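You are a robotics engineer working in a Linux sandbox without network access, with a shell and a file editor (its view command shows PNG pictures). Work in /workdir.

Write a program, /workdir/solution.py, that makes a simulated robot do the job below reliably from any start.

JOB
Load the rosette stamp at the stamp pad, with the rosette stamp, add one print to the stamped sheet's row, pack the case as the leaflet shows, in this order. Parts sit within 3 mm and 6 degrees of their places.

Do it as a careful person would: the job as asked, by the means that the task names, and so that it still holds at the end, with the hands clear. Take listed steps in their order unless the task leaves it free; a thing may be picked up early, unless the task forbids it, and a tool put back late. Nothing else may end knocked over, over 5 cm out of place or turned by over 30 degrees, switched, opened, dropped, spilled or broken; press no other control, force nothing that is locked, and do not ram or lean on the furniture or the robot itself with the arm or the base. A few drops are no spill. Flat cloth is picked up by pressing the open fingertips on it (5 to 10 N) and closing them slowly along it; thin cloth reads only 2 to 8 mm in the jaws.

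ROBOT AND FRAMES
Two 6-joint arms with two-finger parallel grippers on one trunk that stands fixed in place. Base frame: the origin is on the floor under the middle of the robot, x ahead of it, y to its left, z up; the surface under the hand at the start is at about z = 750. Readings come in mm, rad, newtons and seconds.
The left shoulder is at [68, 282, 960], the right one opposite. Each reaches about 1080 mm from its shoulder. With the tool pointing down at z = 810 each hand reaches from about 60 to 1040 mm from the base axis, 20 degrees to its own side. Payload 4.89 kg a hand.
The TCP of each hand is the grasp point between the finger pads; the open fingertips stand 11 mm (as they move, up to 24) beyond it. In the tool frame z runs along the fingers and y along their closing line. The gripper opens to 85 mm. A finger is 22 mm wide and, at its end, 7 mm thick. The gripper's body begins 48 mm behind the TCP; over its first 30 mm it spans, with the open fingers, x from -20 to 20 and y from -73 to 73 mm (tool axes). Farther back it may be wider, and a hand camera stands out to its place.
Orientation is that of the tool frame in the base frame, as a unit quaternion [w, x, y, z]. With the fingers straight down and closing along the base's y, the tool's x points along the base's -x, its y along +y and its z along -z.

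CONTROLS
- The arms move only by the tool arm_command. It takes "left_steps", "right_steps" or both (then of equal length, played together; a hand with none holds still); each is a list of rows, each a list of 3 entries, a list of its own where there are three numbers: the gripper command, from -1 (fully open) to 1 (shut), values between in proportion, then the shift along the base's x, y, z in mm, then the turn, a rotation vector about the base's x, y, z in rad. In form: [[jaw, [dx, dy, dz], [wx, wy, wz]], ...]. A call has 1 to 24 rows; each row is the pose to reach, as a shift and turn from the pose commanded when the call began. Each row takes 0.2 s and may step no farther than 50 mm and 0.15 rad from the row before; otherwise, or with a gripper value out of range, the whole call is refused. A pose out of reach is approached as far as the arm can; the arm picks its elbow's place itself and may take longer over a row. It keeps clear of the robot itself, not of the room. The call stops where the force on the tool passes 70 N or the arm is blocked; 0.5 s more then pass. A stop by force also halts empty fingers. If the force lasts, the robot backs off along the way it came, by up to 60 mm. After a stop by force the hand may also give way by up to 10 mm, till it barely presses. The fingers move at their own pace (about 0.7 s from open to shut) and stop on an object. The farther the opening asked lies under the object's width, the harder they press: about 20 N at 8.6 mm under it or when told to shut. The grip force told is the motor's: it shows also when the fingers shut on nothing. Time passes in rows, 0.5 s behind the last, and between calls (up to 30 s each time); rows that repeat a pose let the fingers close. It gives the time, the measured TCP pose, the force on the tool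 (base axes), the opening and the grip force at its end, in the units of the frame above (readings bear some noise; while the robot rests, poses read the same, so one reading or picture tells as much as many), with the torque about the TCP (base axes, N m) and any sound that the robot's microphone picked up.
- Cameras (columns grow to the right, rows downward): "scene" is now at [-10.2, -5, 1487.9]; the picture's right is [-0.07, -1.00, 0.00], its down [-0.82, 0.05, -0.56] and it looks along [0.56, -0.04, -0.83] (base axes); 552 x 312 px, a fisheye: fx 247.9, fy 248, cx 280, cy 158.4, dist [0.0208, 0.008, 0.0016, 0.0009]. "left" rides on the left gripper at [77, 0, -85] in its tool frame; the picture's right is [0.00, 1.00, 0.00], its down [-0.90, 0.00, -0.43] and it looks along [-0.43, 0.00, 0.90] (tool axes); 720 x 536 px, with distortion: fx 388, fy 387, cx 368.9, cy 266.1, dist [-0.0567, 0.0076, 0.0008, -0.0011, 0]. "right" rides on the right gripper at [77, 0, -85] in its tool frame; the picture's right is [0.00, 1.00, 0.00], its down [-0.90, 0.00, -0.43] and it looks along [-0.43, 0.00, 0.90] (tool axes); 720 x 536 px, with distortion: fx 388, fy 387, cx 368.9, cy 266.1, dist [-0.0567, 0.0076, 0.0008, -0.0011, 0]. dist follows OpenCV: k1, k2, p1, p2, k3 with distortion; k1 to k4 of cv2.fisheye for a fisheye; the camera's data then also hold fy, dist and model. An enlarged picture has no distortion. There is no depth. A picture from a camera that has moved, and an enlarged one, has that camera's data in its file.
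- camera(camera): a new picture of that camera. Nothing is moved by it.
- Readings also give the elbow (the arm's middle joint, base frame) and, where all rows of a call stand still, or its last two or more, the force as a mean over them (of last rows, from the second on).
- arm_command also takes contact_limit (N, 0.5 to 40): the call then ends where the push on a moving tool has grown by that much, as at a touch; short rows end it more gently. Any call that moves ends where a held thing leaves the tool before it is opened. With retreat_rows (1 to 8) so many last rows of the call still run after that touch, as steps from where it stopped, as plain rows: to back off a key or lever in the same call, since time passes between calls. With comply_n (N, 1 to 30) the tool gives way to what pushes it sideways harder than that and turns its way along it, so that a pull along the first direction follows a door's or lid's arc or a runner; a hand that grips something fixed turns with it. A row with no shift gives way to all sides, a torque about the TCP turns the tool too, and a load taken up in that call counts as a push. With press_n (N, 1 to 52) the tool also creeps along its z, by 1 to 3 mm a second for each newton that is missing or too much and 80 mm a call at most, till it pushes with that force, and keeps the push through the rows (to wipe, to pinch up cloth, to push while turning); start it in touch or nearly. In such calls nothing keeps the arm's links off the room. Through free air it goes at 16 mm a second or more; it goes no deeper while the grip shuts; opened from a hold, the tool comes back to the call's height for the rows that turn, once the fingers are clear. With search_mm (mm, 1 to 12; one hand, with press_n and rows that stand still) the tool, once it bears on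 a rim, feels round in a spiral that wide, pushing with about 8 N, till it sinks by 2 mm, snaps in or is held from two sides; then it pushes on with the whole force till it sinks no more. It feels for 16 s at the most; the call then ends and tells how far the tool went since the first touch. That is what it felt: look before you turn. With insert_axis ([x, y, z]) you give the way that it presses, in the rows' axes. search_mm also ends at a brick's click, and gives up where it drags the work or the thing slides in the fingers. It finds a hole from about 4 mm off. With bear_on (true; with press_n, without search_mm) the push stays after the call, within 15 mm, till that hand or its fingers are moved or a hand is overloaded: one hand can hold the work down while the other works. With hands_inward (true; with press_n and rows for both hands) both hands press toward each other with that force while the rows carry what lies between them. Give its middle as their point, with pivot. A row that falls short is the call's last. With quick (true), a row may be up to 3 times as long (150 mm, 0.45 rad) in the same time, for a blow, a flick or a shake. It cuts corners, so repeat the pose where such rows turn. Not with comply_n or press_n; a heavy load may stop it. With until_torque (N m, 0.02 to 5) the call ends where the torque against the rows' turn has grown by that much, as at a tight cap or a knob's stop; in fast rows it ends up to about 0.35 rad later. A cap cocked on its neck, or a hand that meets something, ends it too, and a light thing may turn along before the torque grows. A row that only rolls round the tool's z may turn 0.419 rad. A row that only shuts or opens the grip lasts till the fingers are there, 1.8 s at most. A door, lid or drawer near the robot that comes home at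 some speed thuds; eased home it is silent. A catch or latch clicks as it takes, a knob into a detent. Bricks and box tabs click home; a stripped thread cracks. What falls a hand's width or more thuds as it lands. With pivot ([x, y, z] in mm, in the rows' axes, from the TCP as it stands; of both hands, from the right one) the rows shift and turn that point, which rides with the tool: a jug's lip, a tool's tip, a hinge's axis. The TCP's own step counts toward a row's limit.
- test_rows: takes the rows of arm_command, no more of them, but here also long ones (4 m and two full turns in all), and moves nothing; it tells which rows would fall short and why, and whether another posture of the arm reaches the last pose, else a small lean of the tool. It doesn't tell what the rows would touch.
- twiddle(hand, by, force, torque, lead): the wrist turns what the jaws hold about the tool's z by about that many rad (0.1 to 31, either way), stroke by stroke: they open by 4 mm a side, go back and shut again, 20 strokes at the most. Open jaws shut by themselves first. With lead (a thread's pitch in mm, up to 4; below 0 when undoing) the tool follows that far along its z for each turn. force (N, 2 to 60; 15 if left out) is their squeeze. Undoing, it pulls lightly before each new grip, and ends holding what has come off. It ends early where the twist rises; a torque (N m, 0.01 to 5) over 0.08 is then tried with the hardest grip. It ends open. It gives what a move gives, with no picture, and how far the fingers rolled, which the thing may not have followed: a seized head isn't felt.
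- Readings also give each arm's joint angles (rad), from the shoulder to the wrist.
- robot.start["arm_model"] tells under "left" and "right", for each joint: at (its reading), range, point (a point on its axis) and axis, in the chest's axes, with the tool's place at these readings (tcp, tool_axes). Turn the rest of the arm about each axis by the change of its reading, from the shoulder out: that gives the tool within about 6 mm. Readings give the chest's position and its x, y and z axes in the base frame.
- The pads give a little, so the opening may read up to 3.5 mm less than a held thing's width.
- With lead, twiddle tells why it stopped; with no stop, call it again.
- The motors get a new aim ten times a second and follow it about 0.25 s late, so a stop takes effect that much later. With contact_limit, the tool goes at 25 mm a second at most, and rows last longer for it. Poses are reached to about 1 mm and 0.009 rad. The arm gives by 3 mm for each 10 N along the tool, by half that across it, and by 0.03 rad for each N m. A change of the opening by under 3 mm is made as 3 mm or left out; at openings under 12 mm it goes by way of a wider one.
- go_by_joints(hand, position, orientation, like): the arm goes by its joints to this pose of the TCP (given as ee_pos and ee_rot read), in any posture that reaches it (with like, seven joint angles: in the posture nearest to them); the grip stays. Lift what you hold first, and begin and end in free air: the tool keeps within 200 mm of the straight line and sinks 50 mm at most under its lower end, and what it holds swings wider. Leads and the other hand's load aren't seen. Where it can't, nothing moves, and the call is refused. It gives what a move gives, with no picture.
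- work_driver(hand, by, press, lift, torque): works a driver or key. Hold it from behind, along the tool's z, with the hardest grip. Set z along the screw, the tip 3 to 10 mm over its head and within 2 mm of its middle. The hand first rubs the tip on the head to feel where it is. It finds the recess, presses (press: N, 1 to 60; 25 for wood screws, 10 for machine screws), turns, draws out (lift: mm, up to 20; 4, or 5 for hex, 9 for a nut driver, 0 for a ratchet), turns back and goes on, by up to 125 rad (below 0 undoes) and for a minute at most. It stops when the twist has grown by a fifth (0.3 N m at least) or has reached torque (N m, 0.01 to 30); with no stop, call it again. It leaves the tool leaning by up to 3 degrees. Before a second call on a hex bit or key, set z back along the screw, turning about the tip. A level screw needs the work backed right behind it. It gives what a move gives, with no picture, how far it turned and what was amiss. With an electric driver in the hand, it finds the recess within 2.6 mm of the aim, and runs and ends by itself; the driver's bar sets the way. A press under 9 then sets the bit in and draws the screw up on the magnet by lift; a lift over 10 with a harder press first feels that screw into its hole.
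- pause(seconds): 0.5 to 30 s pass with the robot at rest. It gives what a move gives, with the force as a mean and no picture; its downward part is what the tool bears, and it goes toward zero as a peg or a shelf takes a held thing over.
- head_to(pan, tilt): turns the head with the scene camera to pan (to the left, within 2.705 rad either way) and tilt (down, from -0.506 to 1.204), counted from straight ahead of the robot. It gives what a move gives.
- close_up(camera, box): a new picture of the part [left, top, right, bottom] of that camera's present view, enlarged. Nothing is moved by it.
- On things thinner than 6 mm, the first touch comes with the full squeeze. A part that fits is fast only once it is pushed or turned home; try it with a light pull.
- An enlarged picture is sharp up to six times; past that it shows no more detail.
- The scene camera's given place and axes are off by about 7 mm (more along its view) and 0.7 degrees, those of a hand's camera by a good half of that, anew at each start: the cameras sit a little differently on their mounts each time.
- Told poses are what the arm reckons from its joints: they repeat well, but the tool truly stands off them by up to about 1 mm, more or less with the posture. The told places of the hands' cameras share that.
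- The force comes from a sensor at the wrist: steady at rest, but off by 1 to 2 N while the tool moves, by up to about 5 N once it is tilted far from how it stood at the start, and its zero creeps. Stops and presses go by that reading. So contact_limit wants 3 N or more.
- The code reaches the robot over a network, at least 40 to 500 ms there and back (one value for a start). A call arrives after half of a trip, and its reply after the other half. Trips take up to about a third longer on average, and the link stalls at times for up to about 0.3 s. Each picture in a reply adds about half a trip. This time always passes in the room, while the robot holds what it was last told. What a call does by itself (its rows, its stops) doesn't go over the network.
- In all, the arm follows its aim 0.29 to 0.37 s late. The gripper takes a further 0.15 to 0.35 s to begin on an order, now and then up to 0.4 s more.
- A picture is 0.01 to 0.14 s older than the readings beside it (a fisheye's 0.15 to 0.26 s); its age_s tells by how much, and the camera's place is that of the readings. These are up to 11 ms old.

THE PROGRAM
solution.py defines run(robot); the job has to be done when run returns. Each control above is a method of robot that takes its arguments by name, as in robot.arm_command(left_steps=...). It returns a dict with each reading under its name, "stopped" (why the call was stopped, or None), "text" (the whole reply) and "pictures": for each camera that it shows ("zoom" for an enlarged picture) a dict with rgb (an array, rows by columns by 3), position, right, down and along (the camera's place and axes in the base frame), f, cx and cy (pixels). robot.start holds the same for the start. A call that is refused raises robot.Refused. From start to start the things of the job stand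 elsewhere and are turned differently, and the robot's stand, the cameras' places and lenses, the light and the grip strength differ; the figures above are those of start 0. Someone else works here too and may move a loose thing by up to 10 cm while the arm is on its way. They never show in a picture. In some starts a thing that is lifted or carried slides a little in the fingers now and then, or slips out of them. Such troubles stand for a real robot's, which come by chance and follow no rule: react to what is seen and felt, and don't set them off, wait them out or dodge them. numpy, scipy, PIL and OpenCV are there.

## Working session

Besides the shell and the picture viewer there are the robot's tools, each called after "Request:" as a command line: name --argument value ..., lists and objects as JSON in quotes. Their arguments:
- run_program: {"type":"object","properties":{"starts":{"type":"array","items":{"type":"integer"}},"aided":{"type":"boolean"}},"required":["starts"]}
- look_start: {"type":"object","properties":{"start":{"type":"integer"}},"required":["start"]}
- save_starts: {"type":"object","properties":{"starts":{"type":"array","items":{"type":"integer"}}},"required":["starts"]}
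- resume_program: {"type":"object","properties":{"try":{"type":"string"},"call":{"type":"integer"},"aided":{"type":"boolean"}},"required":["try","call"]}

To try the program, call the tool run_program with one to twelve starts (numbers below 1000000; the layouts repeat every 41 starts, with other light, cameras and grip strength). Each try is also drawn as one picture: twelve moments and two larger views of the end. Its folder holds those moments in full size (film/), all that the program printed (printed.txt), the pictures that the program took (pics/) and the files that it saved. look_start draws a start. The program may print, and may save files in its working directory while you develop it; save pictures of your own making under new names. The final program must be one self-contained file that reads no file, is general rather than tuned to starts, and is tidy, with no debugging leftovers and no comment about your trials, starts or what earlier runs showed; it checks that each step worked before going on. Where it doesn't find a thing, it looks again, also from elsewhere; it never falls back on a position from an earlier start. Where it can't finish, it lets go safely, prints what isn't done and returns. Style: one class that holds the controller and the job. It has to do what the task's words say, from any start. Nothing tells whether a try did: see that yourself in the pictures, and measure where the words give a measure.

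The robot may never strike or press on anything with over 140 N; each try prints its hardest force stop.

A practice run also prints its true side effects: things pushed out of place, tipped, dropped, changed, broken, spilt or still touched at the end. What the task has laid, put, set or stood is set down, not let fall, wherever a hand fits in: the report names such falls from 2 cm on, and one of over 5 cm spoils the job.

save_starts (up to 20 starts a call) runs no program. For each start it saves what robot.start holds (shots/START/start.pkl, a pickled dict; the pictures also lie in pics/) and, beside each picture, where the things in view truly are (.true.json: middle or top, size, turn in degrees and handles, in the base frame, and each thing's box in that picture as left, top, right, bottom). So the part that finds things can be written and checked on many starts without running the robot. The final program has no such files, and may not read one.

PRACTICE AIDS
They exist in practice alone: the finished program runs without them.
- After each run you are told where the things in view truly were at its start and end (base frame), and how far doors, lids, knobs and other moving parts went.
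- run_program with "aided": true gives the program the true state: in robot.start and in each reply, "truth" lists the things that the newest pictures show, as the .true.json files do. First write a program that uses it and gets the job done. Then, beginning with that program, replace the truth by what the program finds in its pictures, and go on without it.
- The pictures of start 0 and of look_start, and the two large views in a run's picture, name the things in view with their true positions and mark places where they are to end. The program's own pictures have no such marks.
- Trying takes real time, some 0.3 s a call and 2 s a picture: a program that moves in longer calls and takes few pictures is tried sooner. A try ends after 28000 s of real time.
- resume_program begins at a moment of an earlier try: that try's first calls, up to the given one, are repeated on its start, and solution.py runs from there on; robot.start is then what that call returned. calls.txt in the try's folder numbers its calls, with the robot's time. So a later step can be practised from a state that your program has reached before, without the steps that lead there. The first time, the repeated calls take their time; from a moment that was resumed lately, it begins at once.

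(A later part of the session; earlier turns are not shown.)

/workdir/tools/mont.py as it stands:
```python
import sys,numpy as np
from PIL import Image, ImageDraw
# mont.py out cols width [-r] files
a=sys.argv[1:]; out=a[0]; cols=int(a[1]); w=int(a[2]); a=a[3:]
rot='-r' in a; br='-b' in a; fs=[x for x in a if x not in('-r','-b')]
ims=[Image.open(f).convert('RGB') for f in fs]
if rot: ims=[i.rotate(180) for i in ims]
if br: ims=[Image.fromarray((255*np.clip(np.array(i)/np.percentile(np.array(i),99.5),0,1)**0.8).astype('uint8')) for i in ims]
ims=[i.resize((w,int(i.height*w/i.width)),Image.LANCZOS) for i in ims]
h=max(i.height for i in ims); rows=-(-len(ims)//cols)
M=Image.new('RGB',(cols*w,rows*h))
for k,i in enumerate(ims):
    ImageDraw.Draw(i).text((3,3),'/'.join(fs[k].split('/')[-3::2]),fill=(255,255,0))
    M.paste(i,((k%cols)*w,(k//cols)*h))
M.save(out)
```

Request:
run_program --starts '[1047,1048,1049,1050,1051,1052,1053,1054,1055,1056,1057,1058]'

```text
start 1047: the program ran to its end; ended at 664 s after 317 calls; force stops 0; side effects: none; picture: runs/045_start1047/film.png
truly, at the start (base frame, mm): rosette stamp middle [960.0, 215.0, 763.0], turned -49.0 degrees; stamp pad middle [823.0, 352.0, 757.0], turned -63.0 degrees; stamped sheet middle [822.0, 59.0, 750.0], its own corners [[674.0, 165.0, 750.0], [673.0, -45.0, 750.0], [970.0, -46.0, 750.0], [971.0, 164.0, 750.0]], 100% lying open; stamp case middle [638.0, -201.0, 756.0], turned -98.0 degrees; stamp pad lid middle [822.0, 351.0, 758.0], turned -63.0 degrees; star stamp middle [753.0, 238.0, 763.0], turned -166.0 degrees; heart stamp middle [924.0, -81.0, 767.0], turned -61.0 degrees; sun stamp middle [921.0, -127.0, 767.0], turned -97.0 degrees; moon stamp middle [925.0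, -169.0, 767.0], turned -67.0 degrees; flower stamp middle [881.0, -83.0, 767.0], turned -60.0 degrees; arrow stamp middle [879.0, -170.0, 767.0], turned -77.0 degrees; clear hood middle [785.0, -212.0, 778.0], turned -93.0 degrees; leaf stamp middle [877.0, -131.0, 767.0], turned -64.0 degrees
truly, at the end (base frame, mm): rosette stamp middle [657.0, -209.0, 769.0], turned -97.0 degrees; stamp pad middle [647.0, -135.0, 763.0], turned -98.0 degrees; stamped sheet middle [822.0, 59.0, 750.0], its own corners [[674.0, 165.0, 750.0], [673.0, -45.0, 750.0], [970.0, -46.0, 750.0], [971.0, 164.0, 750.0]], 100% lying open; stamp case middle [638.0, -201.0, 756.0], turned -98.0 degrees; stamp pad lid middle [646.0, -134.0, 764.0], turned -97.0 degrees; star stamp middle [653.0, -241.0, 769.0], turned 120.0 degrees; heart stamp middle [649.0, -274.0, 769.0], turned -98.0 degrees; sun stamp middle [644.0, -308.0, 769.0], turned -98.0 degrees; moon stamp middle [617.0, -204.0, 769.0], turned -97.0 degrees; flower stamp middle [613.0, -236.0, 769.0], turned -26.0 degrees; arrow stamp middle [608.0, -269.0, 769.0], turned -98.0 degrees; clear hood middle [638.0, -200.0, 784.0], turned -98.0 degrees
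truly, parts that move: red ink pad lid turns from 0 (shut) to 125 (open) degrees: -0 at the start, -0 to -0 on the way, -0 at the end
The print is made and the case is packed.

start 1048: the program ran to its end; ended at 888 s after 396 calls; force stops 0; side effects: none; picture: runs/045_start1048/film.png
truly, at the start (base frame, mm): rosette stamp middle [875.0, 140.0, 763.0], turned -143.0 degrees; stamp pad middle [779.0, 210.0, 757.0], turned -81.0 degrees; stamped sheet middle [772.0, -41.0, 750.0], its own corners [[624.0, 65.0, 750.0], [623.0, -145.0, 750.0], [920.0, -146.0, 750.0], [921.0, 64.0, 750.0]], 100% lying open; stamp case middle [600.0, -310.0, 756.0], turned 92.0 degrees; stamp pad lid middle [778.0, 210.0, 758.0], turned -81.0 degrees; star stamp middle [759.0, 93.0, 763.0], turned -31.0 degrees; heart stamp middle [877.0, -208.0, 767.0], turned -61.0 degrees; sun stamp middle [874.0, -254.0, 767.0], turned -97.0 degrees; moon stamp middle [877.0, -296.0, 767.0], turned -68.0 degrees; flower stamp middle [834.0, -210.0, 767.0], turned -61.0 degrees; arrow stamp middle [831.0, -297.0, 767.0], turned -78.0 degrees; clear hood middle [726.0, -295.0, 778.0], turned -86.0 degrees; drop stamp middle [834.0, -340.0, 767.0], turned -112.0 degrees; invoice middle [705.0, -525.0, 750.0], its own corners [[596.0, -457.0, 750.0], [604.0, -605.0, 750.0], [814.0, -594.0, 750.0], [806.0, -446.0, 750.0]], 100% lying open; tick stamp middle [877.0, -342.0, 767.0], turned -91.0 degrees; leaf stamp middle [829.0, -258.0, 767.0], turned -64.0 degrees
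truly, at the end (base frame, mm): rosette stamp middle [580.0, -306.0, 769.0], turned -88.0 degrees; stamp pad middle [603.0, -379.0, 763.0], turned 92.0 degrees; stamped sheet middle [772.0, -41.0, 750.0], its own corners [[624.0, 65.0, 750.0], [623.0, -145.0, 750.0], [920.0, -146.0, 750.0], [921.0, 64.0, 750.0]], 100% lying open; stamp case middle [600.0, -310.0, 756.0], turned 92.0 degrees; stamp pad lid middle [603.0, -378.0, 765.0], turned 92.0 degrees; star stamp middle [578.0, -272.0, 769.0], turned -52.0 degrees; heart stamp middle [577.0, -238.0, 769.0], turned 92.0 degrees; sun stamp middle [577.0, -206.0, 769.0], turned -28.0 degrees; moon stamp middle [620.0, -304.0, 769.0], turned 93.0 degrees; flower stamp middle [619.0, -271.0, 769.0], turned -124.0 degrees; arrow stamp middle [618.0, -237.0, 769.0], turned 91.0 degrees; clear hood middle [600.0, -310.0, 784.0], turned -88.0 degrees; rocker blotter middle [630.0, -715.0, 778.0], turned -84.0 degrees
truly, parts that move: red ink pad lid turns from 0 (shut) to 125 (open) degrees: -0 at the start, -0 to -0 on the way, -0 at the end; phrase stamp wheel turns from 0 (shut) to 270 (open) degrees: 0 at the start, 0 to 0 on the way, 0 at the end; pre-inked stamp top slides from 0 (shut) to 8 (open) mm: -0 at the start, -0 to -0 on the way, -0 at the end
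Trying again: the lid does not sit right.
The print is made and the case is packed.

start 1049: the program ran to its end; ended at 644 s after 336 calls; force stops 0; side effects: none; picture: runs/045_start1049/film.png
truly, at the start (base frame, mm): rosette stamp middle [957.0, 142.0, 763.0], turned -134.0 degrees; stamp pad middle [879.0, 303.0, 757.0], turned -58.0 degrees; stamped sheet middle [822.0, 9.0, 750.0], its own corners [[674.0, 115.0, 750.0], [673.0, -95.0, 750.0], [970.0, -96.0, 750.0], [971.0, 114.0, 750.0]], 100% lying open; stamp case middle [632.0, -240.0, 756.0], turned -90.0 degrees; stamp pad lid middle [878.0, 303.0, 758.0], turned -58.0 degrees; star stamp middle [799.0, 162.0, 763.0], turned -26.0 degrees; heart stamp middle [927.0, -158.0, 767.0], turned -61.0 degrees; sun stamp middle [924.0, -205.0, 767.0], turned -97.0 degrees; moon stamp middle [927.0, -246.0, 767.0], turned -68.0 degrees; flower stamp middle [884.0, -160.0, 767.0], turned -61.0 degrees; arrow stamp middle [881.0, -247.0, 767.0], turned -78.0 degrees; clear hood middle [789.0, -237.0, 778.0], turned -89.0 degrees; invoice middle [755.0, -475.0, 750.0], its own corners [[646.0, -407.0, 750.0], [654.0, -555.0, 750.0], [864.0, -544.0, 750.0], [856.0, -396.0, 750.0]], 100% lying open; drop stamp middle [884.0, -290.0, 767.0], turned -112.0 degrees; leaf stamp middle [879.0, -208.0, 767.0], turned -64.0 degrees; picture stamp tray middle [905.0, -225.0, 756.0], turned -90.0 degrees
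truly, at the end (base frame, mm): rosette stamp middle [651.0, -246.0, 769.0], turned -89.0 degrees; stamp pad middle [631.0, -172.0, 763.0], turned -89.0 degrees; stamped sheet middle [822.0, 9.0, 750.0], its own corners [[674.0, 115.0, 750.0], [673.0, -95.0, 750.0], [970.0, -96.0, 750.0], [971.0, 114.0, 750.0]], 100% lying open; stamp case middle [632.0, -240.0, 756.0], turned -90.0 degrees; stamp pad lid middle [630.0, -173.0, 764.0], turned -89.0 degrees; star stamp middle [651.0, -279.0, 769.0], turned -89.0 degrees; heart stamp middle [652.0, -312.0, 769.0], turned -90.0 degrees; sun stamp middle [653.0, -345.0, 769.0], turned -149.0 degrees; moon stamp middle [612.0, -246.0, 769.0], turned -88.0 degrees; flower stamp middle [612.0, -280.0, 769.0], turned -161.0 degrees; arrow stamp middle [612.0, -313.0, 769.0], turned -90.0 degrees; clear hood middle [632.0, -240.0, 784.0], turned -89.0 degrees
truly, parts that move: red ink pad lid turns from 0 (shut) to 125 (open) degrees: -0 at the start, -0 to -0 on the way, -0 at the end
Trying again: the rosette is not where it was seen.
The print is made and the case is packed.

start 1050: the program ran to its end; ended at 623 s after 310 calls; force stops 0; side effects: none; picture: runs/045_start1050/film.png
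truly, at the start (base frame, mm): rosette stamp middle [888.0, 147.0, 763.0], turned 106.0 degrees; stamp pad middle [773.0, 253.0, 757.0], turned -37.0 degrees; stamped sheet middle [772.0, 9.0, 750.0], its own corners [[624.0, 115.0, 750.0], [623.0, -95.0, 750.0], [920.0, -96.0, 750.0], [921.0, 114.0, 750.0]], 100% lying open; stamp case middle [577.0, -237.0, 756.0], turned -86.0 degrees; stamp pad lid middle [772.0, 252.0, 758.0], turned -37.0 degrees; star stamp middle [722.0, 152.0, 763.0], turned -51.0 degrees; heart stamp middle [874.0, -156.0, 767.0], turned -59.0 degrees; sun stamp middle [873.0, -202.0, 767.0], turned -95.0 degrees; moon stamp middle [878.0, -244.0, 767.0], turned -66.0 degrees; flower stamp middle [832.0, -159.0, 767.0], turned -59.0 degrees; arrow stamp middle [832.0, -246.0, 767.0], turned -76.0 degrees; clear hood middle [710.0, -229.0, 778.0], turned -90.0 degrees; invoice middle [705.0, -475.0, 750.0], its own corners [[596.0, -407.0, 750.0], [604.0, -555.0, 750.0], [814.0, -544.0, 750.0], [806.0, -396.0, 750.0]], 100% lying open; drop stamp middle [836.0, -289.0, 767.0], turned -110.0 degrees; leaf stamp middle [829.0, -207.0, 767.0], turned -62.0 degrees; picture stamp tray middle [855.0, -224.0, 756.0], turned -88.0 degrees
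truly, at the end (base frame, mm): rosette stamp middle [598.0, -241.0, 769.0], turned 94.0 degrees; stamp pad middle [572.0, -169.0, 763.0], turned -86.0 degrees; stamped sheet middle [772.0, 9.0, 750.0], its own corners [[624.0, 115.0, 750.0], [623.0, -95.0, 750.0], [920.0, -96.0, 750.0], [921.0, 114.0, 750.0]], 100% lying open; stamp case middle [577.0, -237.0, 756.0], turned -86.0 degrees; stamp pad lid middle [571.0, -169.0, 764.0], turned -87.0 degrees; star stamp middle [600.0, -274.0, 769.0], turned -85.0 degrees; heart stamp middle [603.0, -306.0, 769.0], turned -86.0 degrees; sun stamp middle [605.0, -340.0, 769.0], turned -146.0 degrees; moon stamp middle [558.0, -244.0, 769.0], turned -86.0 degrees; flower stamp middle [560.0, -277.0, 769.0], turned -158.0 degrees; arrow stamp middle [562.0, -310.0, 769.0], turned -87.0 degrees; clear hood middle [577.0, -236.0, 784.0], turned -86.0 degrees; rocker blotter middle [630.0, -665.0, 778.0], turned -84.0 degrees
truly, parts that move: red ink pad lid turns from 0 (shut) to 125 (open) degrees: -0 at the start, -0 to -0 on the way, -0 at the end
The print is made and the case is packed.

start 1051: the program ran to its end; ended at 730 s after 327 calls; force stops 0; side effects: none; picture: runs/045_start1051/film.png
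truly, at the start (base frame, mm): rosette stamp middle [869.0, 205.0, 763.0], turned -112.0 degrees; stamp pad middle [812.0, 333.0, 757.0], turned -67.0 degrees; stamped sheet middle [822.0, 9.0, 750.0], its own corners [[674.0, 115.0, 750.0], [673.0, -95.0, 750.0], [970.0, -96.0, 750.0], [971.0, 114.0, 750.0]], 100% lying open; stamp case middle [658.0, -249.0, 756.0], turned -94.0 degrees; stamp pad lid middle [811.0, 332.0, 758.0], turned -67.0 degrees; star stamp middle [737.0, 225.0, 763.0], turned -52.0 degrees; heart stamp middle [922.0, -194.0, 767.0], turned -63.0 degrees; sun stamp middle [918.0, -241.0, 767.0], turned -99.0 degrees; moon stamp middle [920.0, -282.0, 767.0], turned -70.0 degrees; flower stamp middle [880.0, -195.0, 767.0], turned -63.0 degrees; arrow stamp middle [874.0, -281.0, 767.0], turned -80.0 degrees; clear hood middle [774.0, -246.0, 778.0], turned -89.0 degrees; leaf stamp middle [873.0, -243.0, 767.0], turned -66.0 degrees; drop stamp middle [875.0, -325.0, 767.0], turned -114.0 degrees; invoice middle [755.0, -475.0, 750.0], its own corners [[646.0, -407.0, 750.0], [654.0, -555.0, 750.0], [864.0, -544.0, 750.0], [856.0, -396.0, 750.0]], 100% lying open; picture stamp tray middle [898.0, -261.0, 756.0], turned -92.0 degrees
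truly, at the end (base frame, mm): rosette stamp middle [678.0, -256.0, 769.0], turned -95.0 degrees; stamp pad middle [663.0, -182.0, 763.0], turned -94.0 degrees; stamped sheet middle [822.0, 9.0, 750.0], its own corners [[675.0, 115.0, 750.0], [673.0, -95.0, 750.0], [970.0, -97.0, 750.0], [972.0, 113.0, 750.0]], 100% lying open; stamp case middle [658.0, -249.0, 756.0], turned -94.0 degrees; stamp pad lid middle [663.0, -182.0, 764.0], turned -94.0 degrees; star stamp middle [675.0, -289.0, 769.0], turned -94.0 degrees; heart stamp middle [674.0, -322.0, 769.0], turned -93.0 degrees; sun stamp middle [672.0, -354.0, 769.0], turned -154.0 degrees; moon stamp middle [638.0, -253.0, 769.0], turned -93.0 degrees; flower stamp middle [635.0, -286.0, 769.0], turned -166.0 degrees; arrow stamp middle [634.0, -319.0, 769.0], turned -94.0 degrees; clear hood middle [658.0, -249.0, 784.0], turned -94.0 degrees
truly, parts that move: red ink pad lid turns from 0 (shut) to 125 (open) degrees: -0 at the start, -0 to -0 on the way, -0 at the end
The print is made and the case is packed.

start 1052: the program ran to its end; ended at 712 s after 323 calls; force stops 0; side effects: none; picture: runs/045_start1052/film.png
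truly, at the start (base frame, mm): rosette stamp middle [907.0, 99.0, 763.0], turned -127.0 degrees; stamp pad middle [782.0, 247.0, 757.0], turned -64.0 degrees; stamped sheet middle [772.0, -41.0, 750.0], its own corners [[624.0, 65.0, 750.0], [623.0, -145.0, 750.0], [920.0, -146.0, 750.0], [921.0, 64.0, 750.0]], 100% lying open; stamp case middle [598.0, -292.0, 756.0], turned -90.0 degrees; stamp pad lid middle [781.0, 247.0, 758.0], turned -64.0 degrees; star stamp middle [738.0, 109.0, 763.0], turned 123.0 degrees; heart stamp middle [863.0, -238.0, 767.0], turned -61.0 degrees; sun stamp middle [860.0, -285.0, 767.0], turned -97.0 degrees; moon stamp middle [864.0, -327.0, 767.0], turned -67.0 degrees; flower stamp middle [820.0, -241.0, 767.0], turned -60.0 degrees; arrow stamp middle [818.0, -328.0, 767.0], turned -77.0 degrees; clear hood middle [720.0, -291.0, 778.0], turned -88.0 degrees; leaf stamp middle [816.0, -289.0, 767.0], turned -64.0 degrees; drop stamp middle [821.0, -371.0, 767.0], turned -111.0 degrees; invoice middle [705.0, -525.0, 750.0], its own corners [[596.0, -457.0, 750.0], [604.0, -605.0, 750.0], [814.0, -594.0, 750.0], [806.0, -446.0, 750.0]], 100% lying open; picture stamp tray middle [842.0, -306.0, 756.0], turned -89.0 degrees
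truly, at the end (base frame, mm): rosette stamp middle [618.0, -298.0, 769.0], turned -91.0 degrees; stamp pad middle [598.0, -224.0, 763.0], turned -90.0 degrees; stamped sheet middle [772.0, -41.0, 750.0], its own corners [[624.0, 65.0, 750.0], [623.0, -145.0, 750.0], [920.0, -146.0, 750.0], [921.0, 64.0, 750.0]], 100% lying open; stamp case middle [598.0, -292.0, 756.0], turned -90.0 degrees; stamp pad lid middle [597.0, -225.0, 764.0], turned -90.0 degrees; star stamp middle [618.0, -331.0, 769.0], turned 54.0 degrees; heart stamp middle [619.0, -364.0, 769.0], turned -90.0 degrees; sun stamp middle [618.0, -396.0, 769.0], turned -150.0 degrees; moon stamp middle [579.0, -298.0, 769.0], turned -89.0 degrees; flower stamp middle [579.0, -331.0, 769.0], turned -162.0 degrees; arrow stamp middle [578.0, -364.0, 769.0], turned -90.0 degrees; clear hood middle [598.0, -292.0, 784.0], turned -90.0 degrees; rocker blotter middle [630.0, -715.0, 778.0], turned -84.0 degrees
truly, parts that move: red ink pad lid turns from 0 (shut) to 125 (open) degrees: -0 at the start, -0 to -0 on the way, -0 at the end
The print is made and the case is packed.

start 1053: the program ran to its end; ended at 624 s after 324 calls; force stops 0; side effects: none; picture: runs/045_start1053/film.png
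truly, at the start (base frame, mm): rosette stamp middle [887.0, 267.0, 763.0], turned -121.0 degrees; stamp pad middle [806.0, 396.0, 757.0], turned -98.0 degrees; stamped sheet middle [772.0, 109.0, 750.0], its own corners [[624.0, 215.0, 750.0], [623.0, 5.0, 750.0], [920.0, 4.0, 750.0], [921.0, 214.0, 750.0]], 100% lying open; stamp case middle [553.0, -148.0, 756.0], turned -97.0 degrees; stamp pad lid middle [805.0, 396.0, 758.0], turned -98.0 degrees; star stamp middle [627.0, 253.0, 763.0], turned -22.0 degrees; heart stamp middle [868.0, -74.0, 767.0], turned -66.0 degrees; sun stamp middle [862.0, -120.0, 767.0], turned -101.0 degrees; moon stamp middle [862.0, -161.0, 767.0], turned -72.0 degrees; flower stamp middle [825.0, -72.0, 767.0], turned -65.0 degrees; arrow stamp middle [816.0, -159.0, 767.0], turned -82.0 degrees; clear hood middle [698.0, -150.0, 778.0], turned -101.0 degrees; invoice middle [705.0, -375.0, 750.0], its own corners [[596.0, -307.0, 750.0], [604.0, -455.0, 750.0], [814.0, -444.0, 750.0], [806.0, -296.0, 750.0]], 100% lying open; drop stamp middle [816.0, -202.0, 767.0], turned -116.0 degrees; leaf stamp middle [817.0, -120.0, 767.0], turned -68.0 degrees; tick stamp middle [859.0, -207.0, 767.0], turned -95.0 degrees
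truly, at the end (base frame, mm): rosette stamp middle [572.0, -157.0, 769.0], turned -96.0 degrees; stamp pad middle [561.0, -81.0, 763.0], turned -96.0 degrees; stamped sheet middle [772.0, 109.0, 750.0], its own corners [[624.0, 215.0, 750.0], [623.0, 5.0, 750.0], [920.0, 4.0, 750.0], [921.0, 214.0, 750.0]], 100% lying open; stamp case middle [553.0, -148.0, 756.0], turned -97.0 degrees; stamp pad lid middle [559.0, -81.0, 764.0], turned -97.0 degrees; star stamp middle [568.0, -188.0, 769.0], turned -96.0 degrees; heart stamp middle [565.0, -222.0, 769.0], turned -97.0 degrees; sun stamp middle [561.0, -254.0, 769.0], turned -67.0 degrees; flower stamp middle [529.0, -184.0, 769.0], turned -25.0 degrees; arrow stamp middle [525.0, -217.0, 769.0], turned -97.0 degrees; clear hood middle [553.0, -148.0, 784.0], turned -97.0 degrees; rocker blotter middle [630.0, -565.0, 778.0], turned -84.0 degrees; seal press lever middle [670.0, -813.0, 832.0], turned to -0.0 degrees (shut 0.0, open 31.0)
truly, parts that move: red ink pad lid turns from 0 (shut) to 125 (open) degrees: -0 at the start, -0 to -0 on the way, -0 at the end; seal press lever turns from 0 (shut) to 31 (open) degrees: -0 at the start, -0 to -0 on the way, -0 at the end; phrase stamp wheel turns from 0 (shut) to 270 (open) degrees: 0 at the start, 0 to 0 on the way, 0 at the end; blue ink pad lid turns from 0 (shut) to 125 (open) degrees: -0 at the start, -0 to -0 on the way, -0 at the end
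The print is made and the case is packed.

start 1054: the program ran to its end; ended at 682 s after 329 calls; force stops 0; side effects: none; picture: runs/045_start1054/film.png
truly, at the start (base frame, mm): rosette stamp middle [826.0, 106.0, 763.0], turned -144.0 degrees; stamp pad middle [815.0, 217.0, 757.0], turned -66.0 degrees; stamped sheet middle [822.0, -91.0, 750.0], its own corners [[674.0, 15.0, 750.0], [673.0, -195.0, 750.0], [970.0, -196.0, 750.0], [971.0, 14.0, 750.0]], 100% lying open; stamp case middle [648.0, -346.0, 756.0], turned -91.0 degrees; stamp pad lid middle [814.0, 217.0, 758.0], turned -66.0 degrees; star stamp middle [914.0, 50.0, 763.0], turned -133.0 degrees; heart stamp middle [927.0, -258.0, 767.0], turned -61.0 degrees; sun stamp middle [924.0, -305.0, 767.0], turned -97.0 degrees; moon stamp middle [927.0, -346.0, 767.0], turned -68.0 degrees; flower stamp middle [884.0, -260.0, 767.0], turned -61.0 degrees; arrow stamp middle [881.0, -347.0, 767.0], turned -78.0 degrees; clear hood middle [792.0, -344.0, 778.0], turned -90.0 degrees; leaf stamp middle [879.0, -308.0, 767.0], turned -64.0 degrees
truly, at the end (base frame, mm): rosette stamp middle [668.0, -352.0, 769.0], turned -91.0 degrees; stamp pad middle [650.0, -279.0, 763.0], turned -91.0 degrees; stamped sheet middle [822.0, -91.0, 750.0], its own corners [[674.0, 15.0, 750.0], [673.0, -195.0, 750.0], [970.0, -196.0, 750.0], [971.0, 14.0, 750.0]], 100% lying open; stamp case middle [649.0, -346.0, 756.0], turned -91.0 degrees; stamp pad lid middle [649.0, -278.0, 764.0], turned -91.0 degrees; star stamp middle [668.0, -384.0, 769.0], turned -90.0 degrees; heart stamp middle [668.0, -418.0, 769.0], turned -90.0 degrees; sun stamp middle [666.0, -451.0, 769.0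], turned -150.0 degrees; moon stamp middle [628.0, -352.0, 769.0], turned -90.0 degrees; flower stamp middle [628.0, -384.0, 769.0], turned -163.0 degrees; arrow stamp middle [628.0, -417.0, 769.0], turned -92.0 degrees; clear hood middle [649.0, -346.0, 784.0], turned -91.0 degrees
truly, parts that move: red ink pad lid turns from 0 (shut) to 125 (open) degrees: -0 at the start, -0 to -0 on the way, -0 at the end; phrase stamp wheel turns from 0 (shut) to 270 (open) degrees: 0 at the start, 0 to 0 on the way, 0 at the end; pre-inked stamp top slides from 0 (shut) to 8 (open) mm: -0 at the start, -0 to -0 on the way, -0 at the end; blue ink pad lid turns from 0 (shut) to 125 (open) degrees: -0 at the start, -0 to -0 on the way, -0 at the end
Trying again: the rosette slipped out of the fingers.
The print is made and the case is packed.

start 1055: the program ran to its end; ended at 978 s after 411 calls; force stops 0; side effects: none; picture: runs/045_start1055/film.png
truly, at the start (base frame, mm): rosette stamp middle [874.0, 88.0, 763.0], turned -118.0 degrees; stamp pad middle [812.0, 180.0, 757.0], turned -85.0 degrees; stamped sheet middle [772.0, -91.0, 750.0], its own corners [[624.0, 15.0, 750.0], [623.0, -195.0, 750.0], [920.0, -196.0, 750.0], [921.0, 14.0, 750.0]], 100% lying open; stamp case middle [558.0, -347.0, 756.0], turned -64.0 degrees; stamp pad lid middle [811.0, 180.0, 758.0], turned -85.0 degrees; star stamp middle [791.0, 91.0, 763.0], turned -80.0 degrees; heart stamp middle [880.0, -235.0, 767.0], turned -61.0 degrees; sun stamp middle [878.0, -282.0, 767.0], turned -97.0 degrees; moon stamp middle [881.0, -323.0, 767.0], turned -67.0 degrees; flower stamp middle [838.0, -237.0, 767.0], turned -61.0 degrees; arrow stamp middle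 [835.0, -324.0, 767.0], turned -78.0 degrees; clear hood middle [730.0, -338.0, 778.0], turned -95.0 degrees; drop stamp middle [838.0, -367.0, 767.0], turned -112.0 degrees; leaf stamp middle [833.0, -285.0, 767.0], turned -64.0 degrees; invoice middle [705.0, -575.0, 750.0], its own corners [[596.0, -507.0, 750.0], [604.0, -655.0, 750.0], [814.0, -644.0, 750.0], [806.0, -496.0, 750.0]], 100% lying open; tick stamp middle [882.0, -369.0, 767.0], turned -91.0 degrees
truly, at the end (base frame, mm): rosette stamp middle [579.0, -345.0, 769.0], turned -64.0 degrees; stamp pad middle [527.0, -289.0, 763.0], turned -64.0 degrees; stamped sheet middle [772.0, -91.0, 750.0], its own corners [[624.0, 15.0, 750.0], [623.0, -195.0, 750.0], [920.0, -196.0, 750.0], [921.0, 14.0, 750.0]], 100% lying open; stamp case middle [559.0, -348.0, 756.0], turned -64.0 degrees; stamp pad lid middle [527.0, -289.0, 764.0], turned -64.0 degrees; star stamp middle [593.0, -375.0, 769.0], turned -137.0 degrees; heart stamp middle [608.0, -404.0, 769.0], turned -64.0 degrees; sun stamp middle [622.0, -435.0, 769.0], turned -125.0 degrees; moon stamp middle [544.0, -362.0, 769.0], turned -64.0 degrees; flower stamp middle [557.0, -392.0, 769.0], turned -136.0 degrees; arrow stamp middle [572.0, -422.0, 769.0], turned -64.0 degrees; clear hood middle [559.0, -348.0, 784.0], turned -64.0 degrees; rocker blotter middle [630.0, -765.0, 778.0], turned -84.0 degrees
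truly, parts that move: red ink pad lid turns from 0 (shut) to 125 (open) degrees: -0 at the start, -0 to -0 on the way, -0 at the end; phrase stamp wheel turns from 0 (shut) to 270 (open) degrees: 0 at the start, 0 to 0 on the way, 0 at the end
Trying again: the lid does not go into its place.
The print is made and the case is packed.

start 1056: the program ran to its end; ended at 663 s after 323 calls; force stops 0; side effects: none; picture: runs/045_start1056/film.png
truly, at the start (base frame, mm): rosette stamp middle [676.0, 139.0, 763.0], turned -101.0 degrees; stamp pad middle [762.0, 176.0, 757.0], turned -82.0 degrees; stamped sheet middle [672.0, -91.0, 750.0], its own corners [[524.0, 15.0, 750.0], [523.0, -195.0, 750.0], [820.0, -196.0, 750.0], [821.0, 14.0, 750.0]], 100% lying open; stamp case middle [445.0, -333.0, 756.0], turned 49.0 degrees; stamp pad lid middle [761.0, 176.0, 758.0], turned -82.0 degrees; star stamp middle [618.0, 114.0, 763.0], turned -71.0 degrees; heart stamp middle [768.0, -294.0, 767.0], turned -57.0 degrees; sun stamp middle [768.0, -341.0, 767.0], turned -93.0 degrees; moon stamp middle [775.0, -382.0, 767.0], turned -63.0 degrees; flower stamp middle [725.0, -299.0, 767.0], turned -57.0 degrees; arrow stamp middle [729.0, -386.0, 767.0], turned -73.0 degrees; clear hood middle [627.0, -348.0, 778.0], turned -90.0 degrees; drop stamp middle [735.0, -429.0, 767.0], turned -108.0 degrees; leaf stamp middle [724.0, -348.0, 767.0], turned -60.0 degrees; tick stamp middle [778.0, -428.0, 767.0], turned -87.0 degrees; picture stamp tray middle [751.0, -363.0, 756.0], turned -86.0 degrees
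truly, at the end (base frame, mm): rosette stamp middle [433.0, -317.0, 769.0], turned -130.0 degrees; stamp pad middle [402.0, -385.0, 763.0], turned 49.0 degrees; stamped sheet middle [672.0, -91.0, 750.0], its own corners [[524.0, 15.0, 750.0], [523.0, -195.0, 750.0], [820.0, -196.0, 750.0], [821.0, 14.0, 750.0]], 100% lying open; stamp case middle [445.0, -333.0, 756.0], turned 49.0 degrees; stamp pad lid middle [403.0, -386.0, 764.0], turned 49.0 degrees; star stamp middle [455.0, -291.0, 769.0], turned -167.0 degrees; heart stamp middle [476.0, -266.0, 769.0], turned 49.0 degrees; sun stamp middle [498.0, -240.0, 769.0], turned -71.0 degrees; moon stamp middle [463.0, -342.0, 769.0], turned 51.0 degrees; flower stamp middle [485.0, -317.0, 769.0], turned -23.0 degrees; arrow stamp middle [507.0, -292.0, 769.0], turned 49.0 degrees; clear hood middle [445.0, -333.0, 784.0], turned -131.0 degrees; rocker blotter middle [530.0, -765.0, 778.0], turned -84.0 degrees; phrase stamp middle [630.0, -735.0, 794.0], turned -95.0 degrees; invoice middle [605.0, -575.0, 750.0], its own corners [[496.0, -507.0, 750.0], [504.0, -654.0, 750.0], [714.0, -644.0, 750.0], [706.0, -496.0, 750.0]], 100% lying open; phrase stamp wheel middle [630.0, -739.0, 762.0], turned to 0.0 degrees (shut 0.0, open 270.0)
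truly, parts that move: red ink pad lid turns from 0 (shut) to 125 (open) degrees: -0 at the start, -0 to -0 on the way, -0 at the end; phrase stamp wheel turns from 0 (shut) to 270 (open) degrees: 0 at the start, 0 to 0 on the way, 0 at the end; blue ink pad lid turns from 0 (shut) to 125 (open) degrees: -0 at the start, -0 to -0 on the way, -0 at the end
The print is made and the case is packed.

start 1057: the program ran to its end; ended at 788 s after 369 calls; force stops 0; side effects: none; picture: runs/045_start1057/film.png
truly, at the start (base frame, mm): rosette stamp middle [878.0, 166.0, 763.0], turned -114.0 degrees; stamp pad middle [853.0, 256.0, 757.0], turned -86.0 degrees; stamped sheet middle [772.0, 9.0, 750.0], its own corners [[624.0, 115.0, 750.0], [623.0, -95.0, 750.0], [920.0, -96.0, 750.0], [921.0, 114.0, 750.0]], 100% lying open; stamp case middle [585.0, -237.0, 756.0], turned -82.0 degrees; stamp pad lid middle [852.0, 256.0, 758.0], turned -86.0 degrees; star stamp middle [757.0, 176.0, 763.0], turned 81.0 degrees; heart stamp middle [877.0, -158.0, 767.0], turned -61.0 degrees; sun stamp middle [874.0, -204.0, 767.0], turned -97.0 degrees; moon stamp middle [877.0, -246.0, 767.0], turned -68.0 degrees; flower stamp middle [834.0, -160.0, 767.0], turned -61.0 degrees; arrow stamp middle [831.0, -247.0, 767.0], turned -78.0 degrees; clear hood middle [725.0, -237.0, 778.0], turned 96.0 degrees; invoice middle [705.0, -475.0, 750.0], its own corners [[596.0, -407.0, 750.0], [604.0, -555.0, 750.0], [814.0, -544.0, 750.0], [806.0, -396.0, 750.0]], 100% lying open; leaf stamp middle [829.0, -208.0, 767.0], turned -64.0 degrees; drop stamp middle [834.0, -290.0, 767.0], turned -112.0 degrees
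truly, at the end (base frame, mm): rosette stamp middle [605.0, -240.0, 769.0], turned -83.0 degrees; stamp pad middle [575.0, -168.0, 763.0], turned -82.0 degrees; stamped sheet middle [772.0, 9.0, 750.0], its own corners [[624.0, 115.0, 750.0], [623.0, -95.0, 750.0], [920.0, -96.0, 750.0], [921.0, 114.0, 750.0]], 100% lying open; stamp case middle [585.0, -237.0, 756.0], turned -82.0 degrees; stamp pad lid middle [574.0, -168.0, 764.0], turned -82.0 degrees; star stamp middle [609.0, -273.0, 769.0], turned 61.0 degrees; heart stamp middle [614.0, -305.0, 769.0], turned -82.0 degrees; sun stamp middle [618.0, -338.0, 769.0], turned -142.0 degrees; moon stamp middle [565.0, -245.0, 769.0], turned -82.0 degrees; flower stamp middle [571.0, -278.0, 769.0], turned -155.0 degrees; arrow stamp middle [574.0, -310.0, 769.0], turned -82.0 degrees; clear hood middle [585.0, -237.0, 784.0], turned 98.0 degrees; rocker blotter middle [630.0, -665.0, 778.0], turned -84.0 degrees
truly, parts that move: red ink pad lid turns from 0 (shut) to 125 (open) degrees: -0 at the start, -0 to -0 on the way, -0 at the end; phrase stamp wheel turns from 0 (shut) to 270 (open) degrees: 0 at the start, 0 to 0 on the way, 0 at the end
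Trying again: the lid does not sit right.
The print is made and the case is packed.

start 1058: the program ran to its end; ended at 675 s after 325 calls; force stops 0; side effects: none; picture: runs/045_start1058/film.png
truly, at the start (base frame, mm): rosette stamp middle [902.0, 196.0, 763.0], turned -138.0 degrees; stamp pad middle [851.0, 365.0, 757.0], turned -96.0 degrees; stamped sheet middle [822.0, 59.0, 750.0], its own corners [[674.0, 165.0, 750.0], [673.0, -45.0, 750.0], [970.0, -46.0, 750.0], [971.0, 164.0, 750.0]], 100% lying open; stamp case middle [636.0, -200.0, 756.0], turned -103.0 degrees; stamp pad lid middle [849.0, 365.0, 758.0], turned -96.0 degrees; star stamp middle [778.0, 226.0, 763.0], turned -122.0 degrees; heart stamp middle [927.0, -108.0, 767.0], turned -61.0 degrees; sun stamp middle [924.0, -155.0, 767.0], turned -97.0 degrees; moon stamp middle [927.0, -196.0, 767.0], turned -68.0 degrees; flower stamp middle [884.0, -110.0, 767.0], turned -61.0 degrees; arrow stamp middle [881.0, -197.0, 767.0], turned -78.0 degrees; clear hood middle [784.0, -193.0, 778.0], turned -95.0 degrees; invoice middle [755.0, -425.0, 750.0], its own corners [[646.0, -357.0, 750.0], [654.0, -505.0, 750.0], [864.0, -494.0, 750.0], [856.0, -346.0, 750.0]], 100% lying open; drop stamp middle [884.0, -240.0, 767.0], turned -112.0 degrees; leaf stamp middle [879.0, -158.0, 767.0], turned -64.0 degrees; picture stamp tray middle [905.0, -175.0, 756.0], turned -90.0 degrees
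truly, at the end (base frame, mm): rosette stamp middle [654.0, -210.0, 769.0], turned -103.0 degrees; stamp pad middle [652.0, -134.0, 763.0], turned -102.0 degrees; stamped sheet middle [822.0, 59.0, 750.0], its own corners [[674.0, 165.0, 750.0], [673.0, -45.0, 750.0], [970.0, -46.0, 750.0], [971.0, 164.0, 750.0]], 100% lying open; stamp case middle [636.0, -200.0, 756.0], turned -103.0 degrees; stamp pad lid middle [651.0, -134.0, 764.0], turned -103.0 degrees; star stamp middle [648.0, -242.0, 769.0], turned -175.0 degrees; heart stamp middle [641.0, -275.0, 769.0], turned -103.0 degrees; sun stamp middle [634.0, -306.0, 769.0], turned -73.0 degrees; moon stamp middle [616.0, -202.0, 769.0], turned -103.0 degrees; flower stamp middle [608.0, -234.0, 769.0], turned -30.0 degrees; arrow stamp middle [601.0, -266.0, 769.0], turned -102.0 degrees; clear hood middle [637.0, -200.0, 784.0], turned -103.0 degrees
truly, parts that move: red ink pad lid turns from 0 (shut) to 125 (open) degrees: -0 at the start, -0 to -0 on the way, -0 at the end; phrase stamp wheel turns from 0 (shut) to 270 (open) degrees: 0 at the start, 0 to 0 on the way, 0 at the end; blue ink pad lid turns from 0 (shut) to 125 (open) degrees: -0 at the start, -0 to -0 on the way, -0 at the end
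The print is made and the case is packed.
```

```bash
cd /workdir; cat tools/err.py; python3 tools/err.py <<'E'
1047 638 -201 -98 647 -135 -98 646 -134 -97 657 -209 -97 653 -241 120 649 -274 -98 644 -308 -98 617 -204 -97 613 -236 -26 608 -269 -98 638 -200 -98
1048 600 -310 92 603 -379 92 603 -378 92 580 -306 -88 578 -272 -52 577 -238 92 577 -206 -28 620 -304 93 619 -271 -124 618 -237 91 600 -310 -88
1049 632 -240 -90 631 -172 -89 630 -173 -89 651 -246 -89 651 -279 -89 652 -312 -90 653 -345 -149 612 -246 -88 612 -280 -161 612 -313 -90 632 -240 -89
1050 577 -237 -86 572 -169 -86 571 -169 -87 598 -241 94 600 -274 -85 603 -306 -86 605 -340 -146 558 -244 -86 560 -277 -158 562 -310 -87 577 -236 -86
1051 658 -249 -94 663 -182 -94 663 -182 -94 678 -256 -95 675 -289 -94 674 -322 -93 672 -354 -154 638 -253 -93 635 -286 -166 634 -319 -94 658 -249 -94
1052 598 -292 -90 598 -224 -90 597 -225 -90 618 -298 -91 618 -331 54 619 -364 -90 618 -396 -150 579 -298 -89 579 -331 -162 578 -364 -90 598 -292 -90
1053 553 -148 -97 561 -81 -96 559 -81 -97 572 -157 -96 568 -188 -96 565 -222 -97 561 -254 -67 532.5 -151 -97 529 -184 -25 525 -217 -97 553 -148 -97
1054 649 -346 -91 650 -279 -91 649 -278 -91 668 -352 -91 668 -384 -90 668 -418 -90 666 -451 -150 628 -352 -90 628 -384 -163 628 -417 -92 649 -346 -91
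1055 559 -348 -64 527 -289 -64 527 -289 -64 579 -345 -64 593 -375 -137 608 -404 -64 622 -435 -125 544 -362 -64 557 -392 -136 572 -422 -64 559 -348 -64
1056 445 -333 49 402 -385 49 403 -386 49 433 -317 -130 455 -291 -167 476 -266 49 498 -240 -71 463 -342 51 485 -317 -23 507 -292 49 445 -333 -131
1057 585 -237 -82 575 -168 -82 574 -168 -82 605 -240 -83 609 -273 61 614 -305 -82 618 -338 -142 565 -245 -82 571 -278 -155 574 -310 -82 585 -237 98
1058 636 -200 -103 652 -134 -102 651 -134 -103 654 -210 -103 648 -242 -175 641 -275 -103 634 -306 -73 616 -202 -103 608 -234 -30 601 -266 -102 637 -200 -103
E
python3 tools/fprints.py '045*' >/dev/null; for s in 1048 1055 1057; do ls runs/045_start$s/pics/*.png | xargs -n1 basename | sed 's/.png//' | awk -F_ '$1>150 && $1<290' | tr '\n' ' '; echo; done
```

```text
# rows: start, then x y yaw of: case pad lid rosette star heart sun moon flower arrow hood
import sys,numpy as np
N="pad lid rosette star heart sun moon flower arrow hood".split(); F=dict(rosette=2,star=5,sun=12,flower=5,hood=2)
P=[(-68,0),(-68,-1.4)]+[(5.6+33*(k%4),20 if k<4 else -20) for k in range(7)]+[(0,0)]
for l in sys.stdin:
    v=list(map(float,l.split())); s=int(v[0]); a=np.array(v[1:]).reshape(-1,3); c=a[0]; t=np.radians(c[2]); R=np.array([[np.cos(t),-np.sin(t)],[np.sin(t),np.cos(t)]])
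    d=[np.linalg.norm(R.T@(p[:2]-c[:2])-q) for p,q in zip(a[1:],P)]
    e=[abs((p[2]-c[2]+180/F.get(n,1))%(360/F.get(n,1))-180/F.get(n,1)) for p,n in zip(a[1:],N)]
    print(s,'worst %.1f mm (%s), %.0f deg (%s)'%(max(d),N[np.argmax(d)],max(e),N[np.argmax(e)]))
1047 worst 1.4 mm (pad), 2 deg (star)
1048 worst 1.3 mm (heart), 1 deg (moon)
1049 worst 1.4 mm (arrow), 2 deg (moon)
1050 worst 1.5 mm (heart), 1 deg (lid)
1051 worst 1.9 mm (lid), 1 deg (rosette)
1052 worst 1.1 mm (lid), 1 deg (rosette)
1053 worst 1.1 mm (lid), 1 deg (pad)
1054 worst 1.2 mm (moon), 1 deg (star)
1055 worst 3.0 mm (pad), 1 deg (star)
1056 worst 1.7 mm (pad), 2 deg (moon)
1057 worst 1.9 mm (lid), 1 deg (rosette)
1058 worst 2.1 mm (sun), 1 deg (pad)
153_zoom 155_left 156_zoom 159_zoom 162_zoom 168_right 169_zoom 176_zoom 179_zoom 183_right 184_zoom 187_zoom 192_zoom 197_right 198_zoom 205_right 206_zoom 222_zoom 224_zoom 226_right 228_zoom 230_zoom 236_zoom 242_zoom 245_right 246_zoom 248_zoom 250_zoom 252_zoom 257_right 258_zoom 265_zoom 267_zoom 269_zoom 275_right 276_zoom 282_zoom 286_zoom 288_zoom 
154_zoom 161_zoom 165_left 166_zoom 169_zoom 171_zoom 176_left 178_zoom 184_zoom 187_zoom 190_right 191_zoom 194_zoom 197_zoom 202_left 203_zoom 210_left 211_zoom 226_left 227_zoom 251_zoom 254_right 255_zoom 257_zoom 259_zoom 262_zoom 267_right 268_zoom 275_zoom 278_zoom 280_zoom 285_left 286_zoom 
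157_zoom 159_left 160_zoom 163_zoom 165_zoom 171_left 172_zoom 179_zoom 181_zoom 184_right 185_zoom 189_zoom 191_zoom 197_left 198_zoom 204_left 205_zoom 214_zoom 218_zoom 220_right 222_zoom 224_zoom 230_zoom 236_zoom 239_right 240_zoom 242_zoom 244_zoom 249_right 250_zoom 257_zoom 260_zoom 263_zoom 268_left 269_zoom 275_zoom 278_zoom 280_zoom 285_left 286_zoom 
```

View /tmp/m.png

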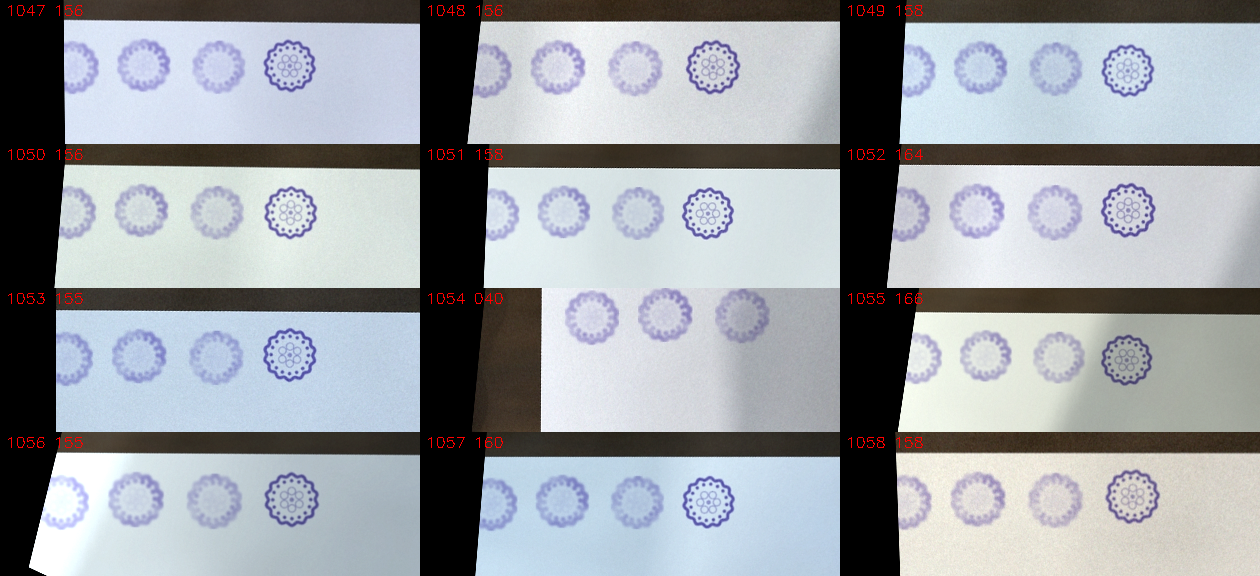

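```bash
cd /workdir && ls runs/045_start1054/pics/*.png | xargs -n1 basename | sed 's/.png//' | awk -F_ '$1>135 && $1<175' | tr '\n' ' '; ls runs/045_start1053/pics/*.png | xargs -n1 basename | tail -18 | tr '\n' ' '; grep -n "COVERED\|^PLACES\|^LID_ON_PAD" -A1 src/b_models.py; a=runs/045_start1048/pics; b=runs/045_start1055/pics; c=runs/045_start1057/pics; python3 tools/mont.py /tmp/m.png 5 320 $a/198_zoom.png $a/206_zoom.png $a/222_zoom.png $a/224_zoom.png $a/248_zoom.png $b/187_zoom.png $b/203_zoom.png $b/227_zoom.png $b/251_zoom.png $b/255_zoom.png $b/257_zoom.png $b/268_zoom.png $b/275_zoom.png $c/198_zoom.png $c/205_zoom.png $c/214_zoom.png $c/218_zoom.png $c/240_zoom.png $c/250_zoom.png $c/257_zoom.png
```

```text
137_right 139_zoom 142_zoom 147_zoom 154_zoom 159_left 160_zoom 162_zoom 165_zoom 170_left 171_zoom 331_right.png 332_zoom.png 339_zoom.png 341_right.png 343_right.png 344_zoom.png 345_zoom.png 346_zoom.png 347_zoom.png 348_zoom.png 349_zoom.png 350_zoom.png 351_zoom.png 353_right.png 355_right.png 361_right.png 362_right.png 368_right.png 206:LID_ON_PAD = pose(0, -1.4, 2)
207:PLACES = {"pad": pose(BAY, 0, FLOOR), "lid": pose(BAY, 0, FLOOR) @ LID_ON_PAD,
208-          **{name: pose(x, y, FLOOR) for name, (x, y) in WELLS.items()}, "hood": pose(z=FLOOR)}
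209:COVERED = {"lid": ["pad"], "hood": ["lid", *WELLS]}
210-FOLDS = {**dict.fromkeys(PLACES, 1), "rosette": 2, "star": 5, "sun": 12, "flower": 5, "hood": 2}
```

View /tmp/m.png

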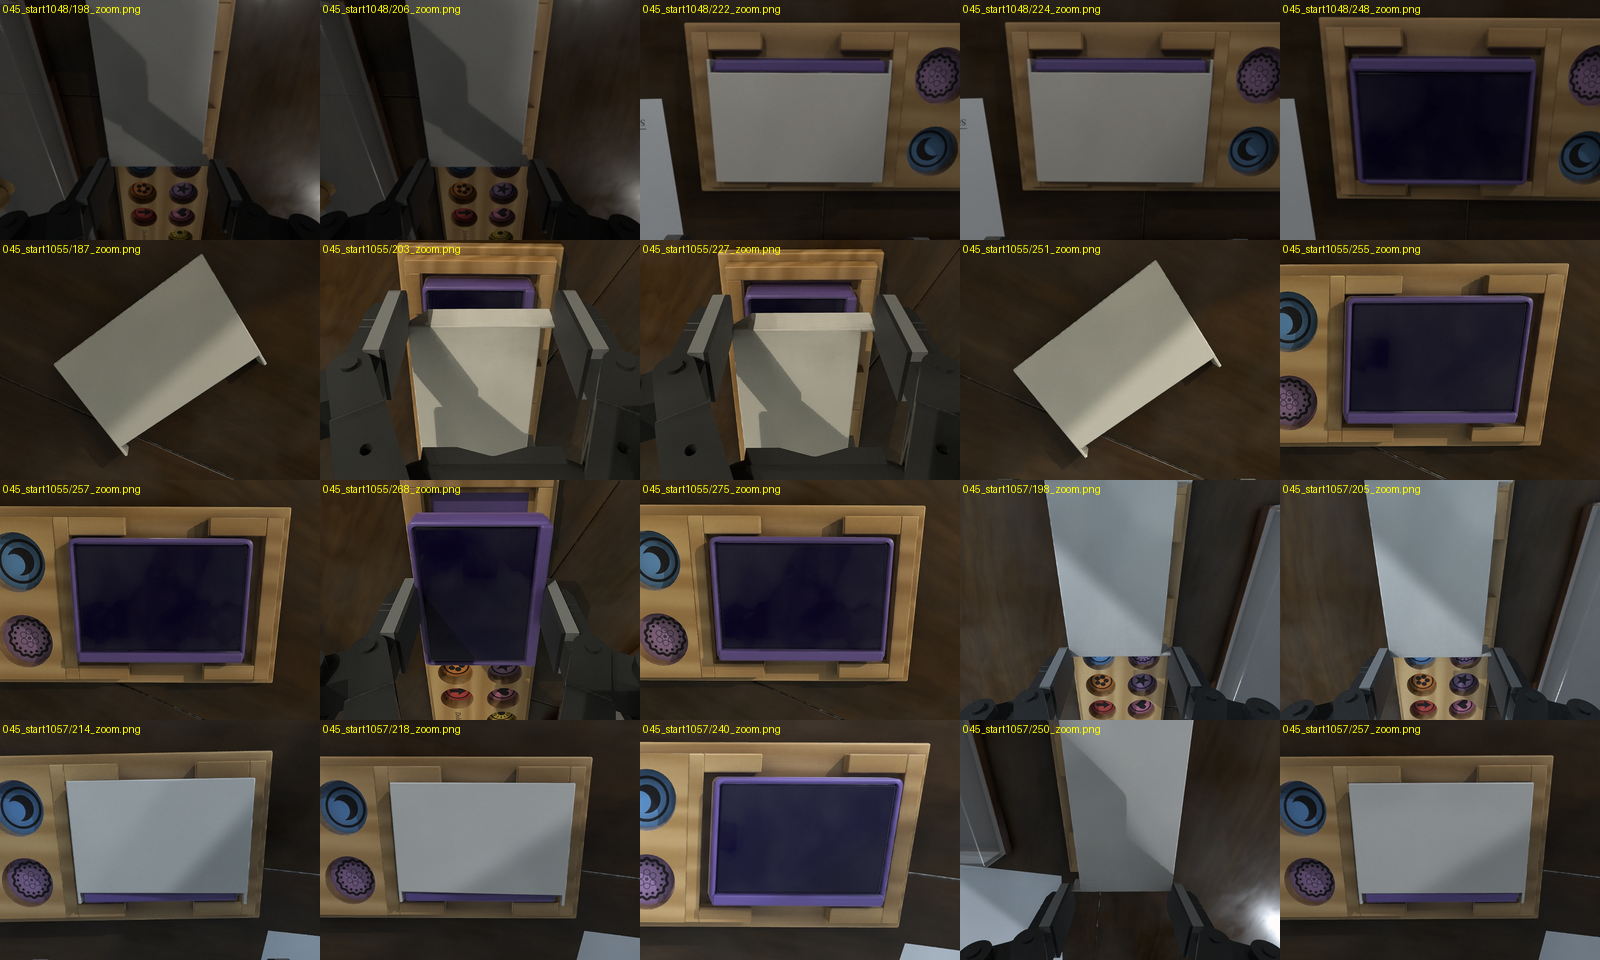

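```bash
cd /workdir && grep -h "Trying" runs/03[5789]_start*/printed.txt runs/045_start*/printed.txt | sort | uniq -c | sort -rn; ls runs/045_start1055/pics/*.png | xargs -n1 basename | sed 's/.png//' | awk -F_ '$1>284 && $1<312' | tr '\n' ' '; ls runs/045_start1055/pics/*.png | xargs -n1 basename | tail -18 | tr '\n' ' '; z=$(ls runs/045_start1055/pics/*_zoom.png | tail -8 | head -1); python3 tools/mont.py /tmp/m.png 4 400 runs/045_start1054/pics/160_zoom.png runs/045_start1053/pics/343_right.png runs/045_start1053/pics/368_right.png $z
```

```text
     17 Trying again: the rosette is nowhere to be seen.
      8 Trying again: the pad slipped out of the fingers.
      7 Trying again: the rosette slipped out of the fingers.
      3 Trying again: the sheet has been moved.
      3 Trying again: the lid slipped out of the fingers.
      3 Trying again: the lid does not sit right.
      2 Trying again: the pad is not where it was seen.
      2 Trying again: the fingers did not close on the rosette.
      1 Trying again: the views of the case do not agree.
      1 Trying again: the star slipped out of the fingers.
      1 Trying again: the stamp does not stand in the row.
      1 Trying again: the rosette is not where it was seen.
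      1 Trying again: the lid is not where it was seen.
      1 Trying again: the lid does not go into its place.
      1 Trying again: the hood slipped out of the fingers.
      1 Trying again: the fingers did not close on the star.
      1 Trying again: the fingers did not close on the flower.
      1 Trying again: the fingers did not close on the arrow.
285_left 286_zoom 293_left 294_zoom 305_zoom 307_zoom 309_zoom 426_right.png 428_zoom.png 434_zoom.png 436_right.png 438_right.png 439_zoom.png 440_zoom.png 441_zoom.png 442_zoom.png 443_zoom.png 444_zoom.png 445_zoom.png 446_zoom.png 448_right.png 450_right.png 456_right.png 457_right.png 463_right.png 
```

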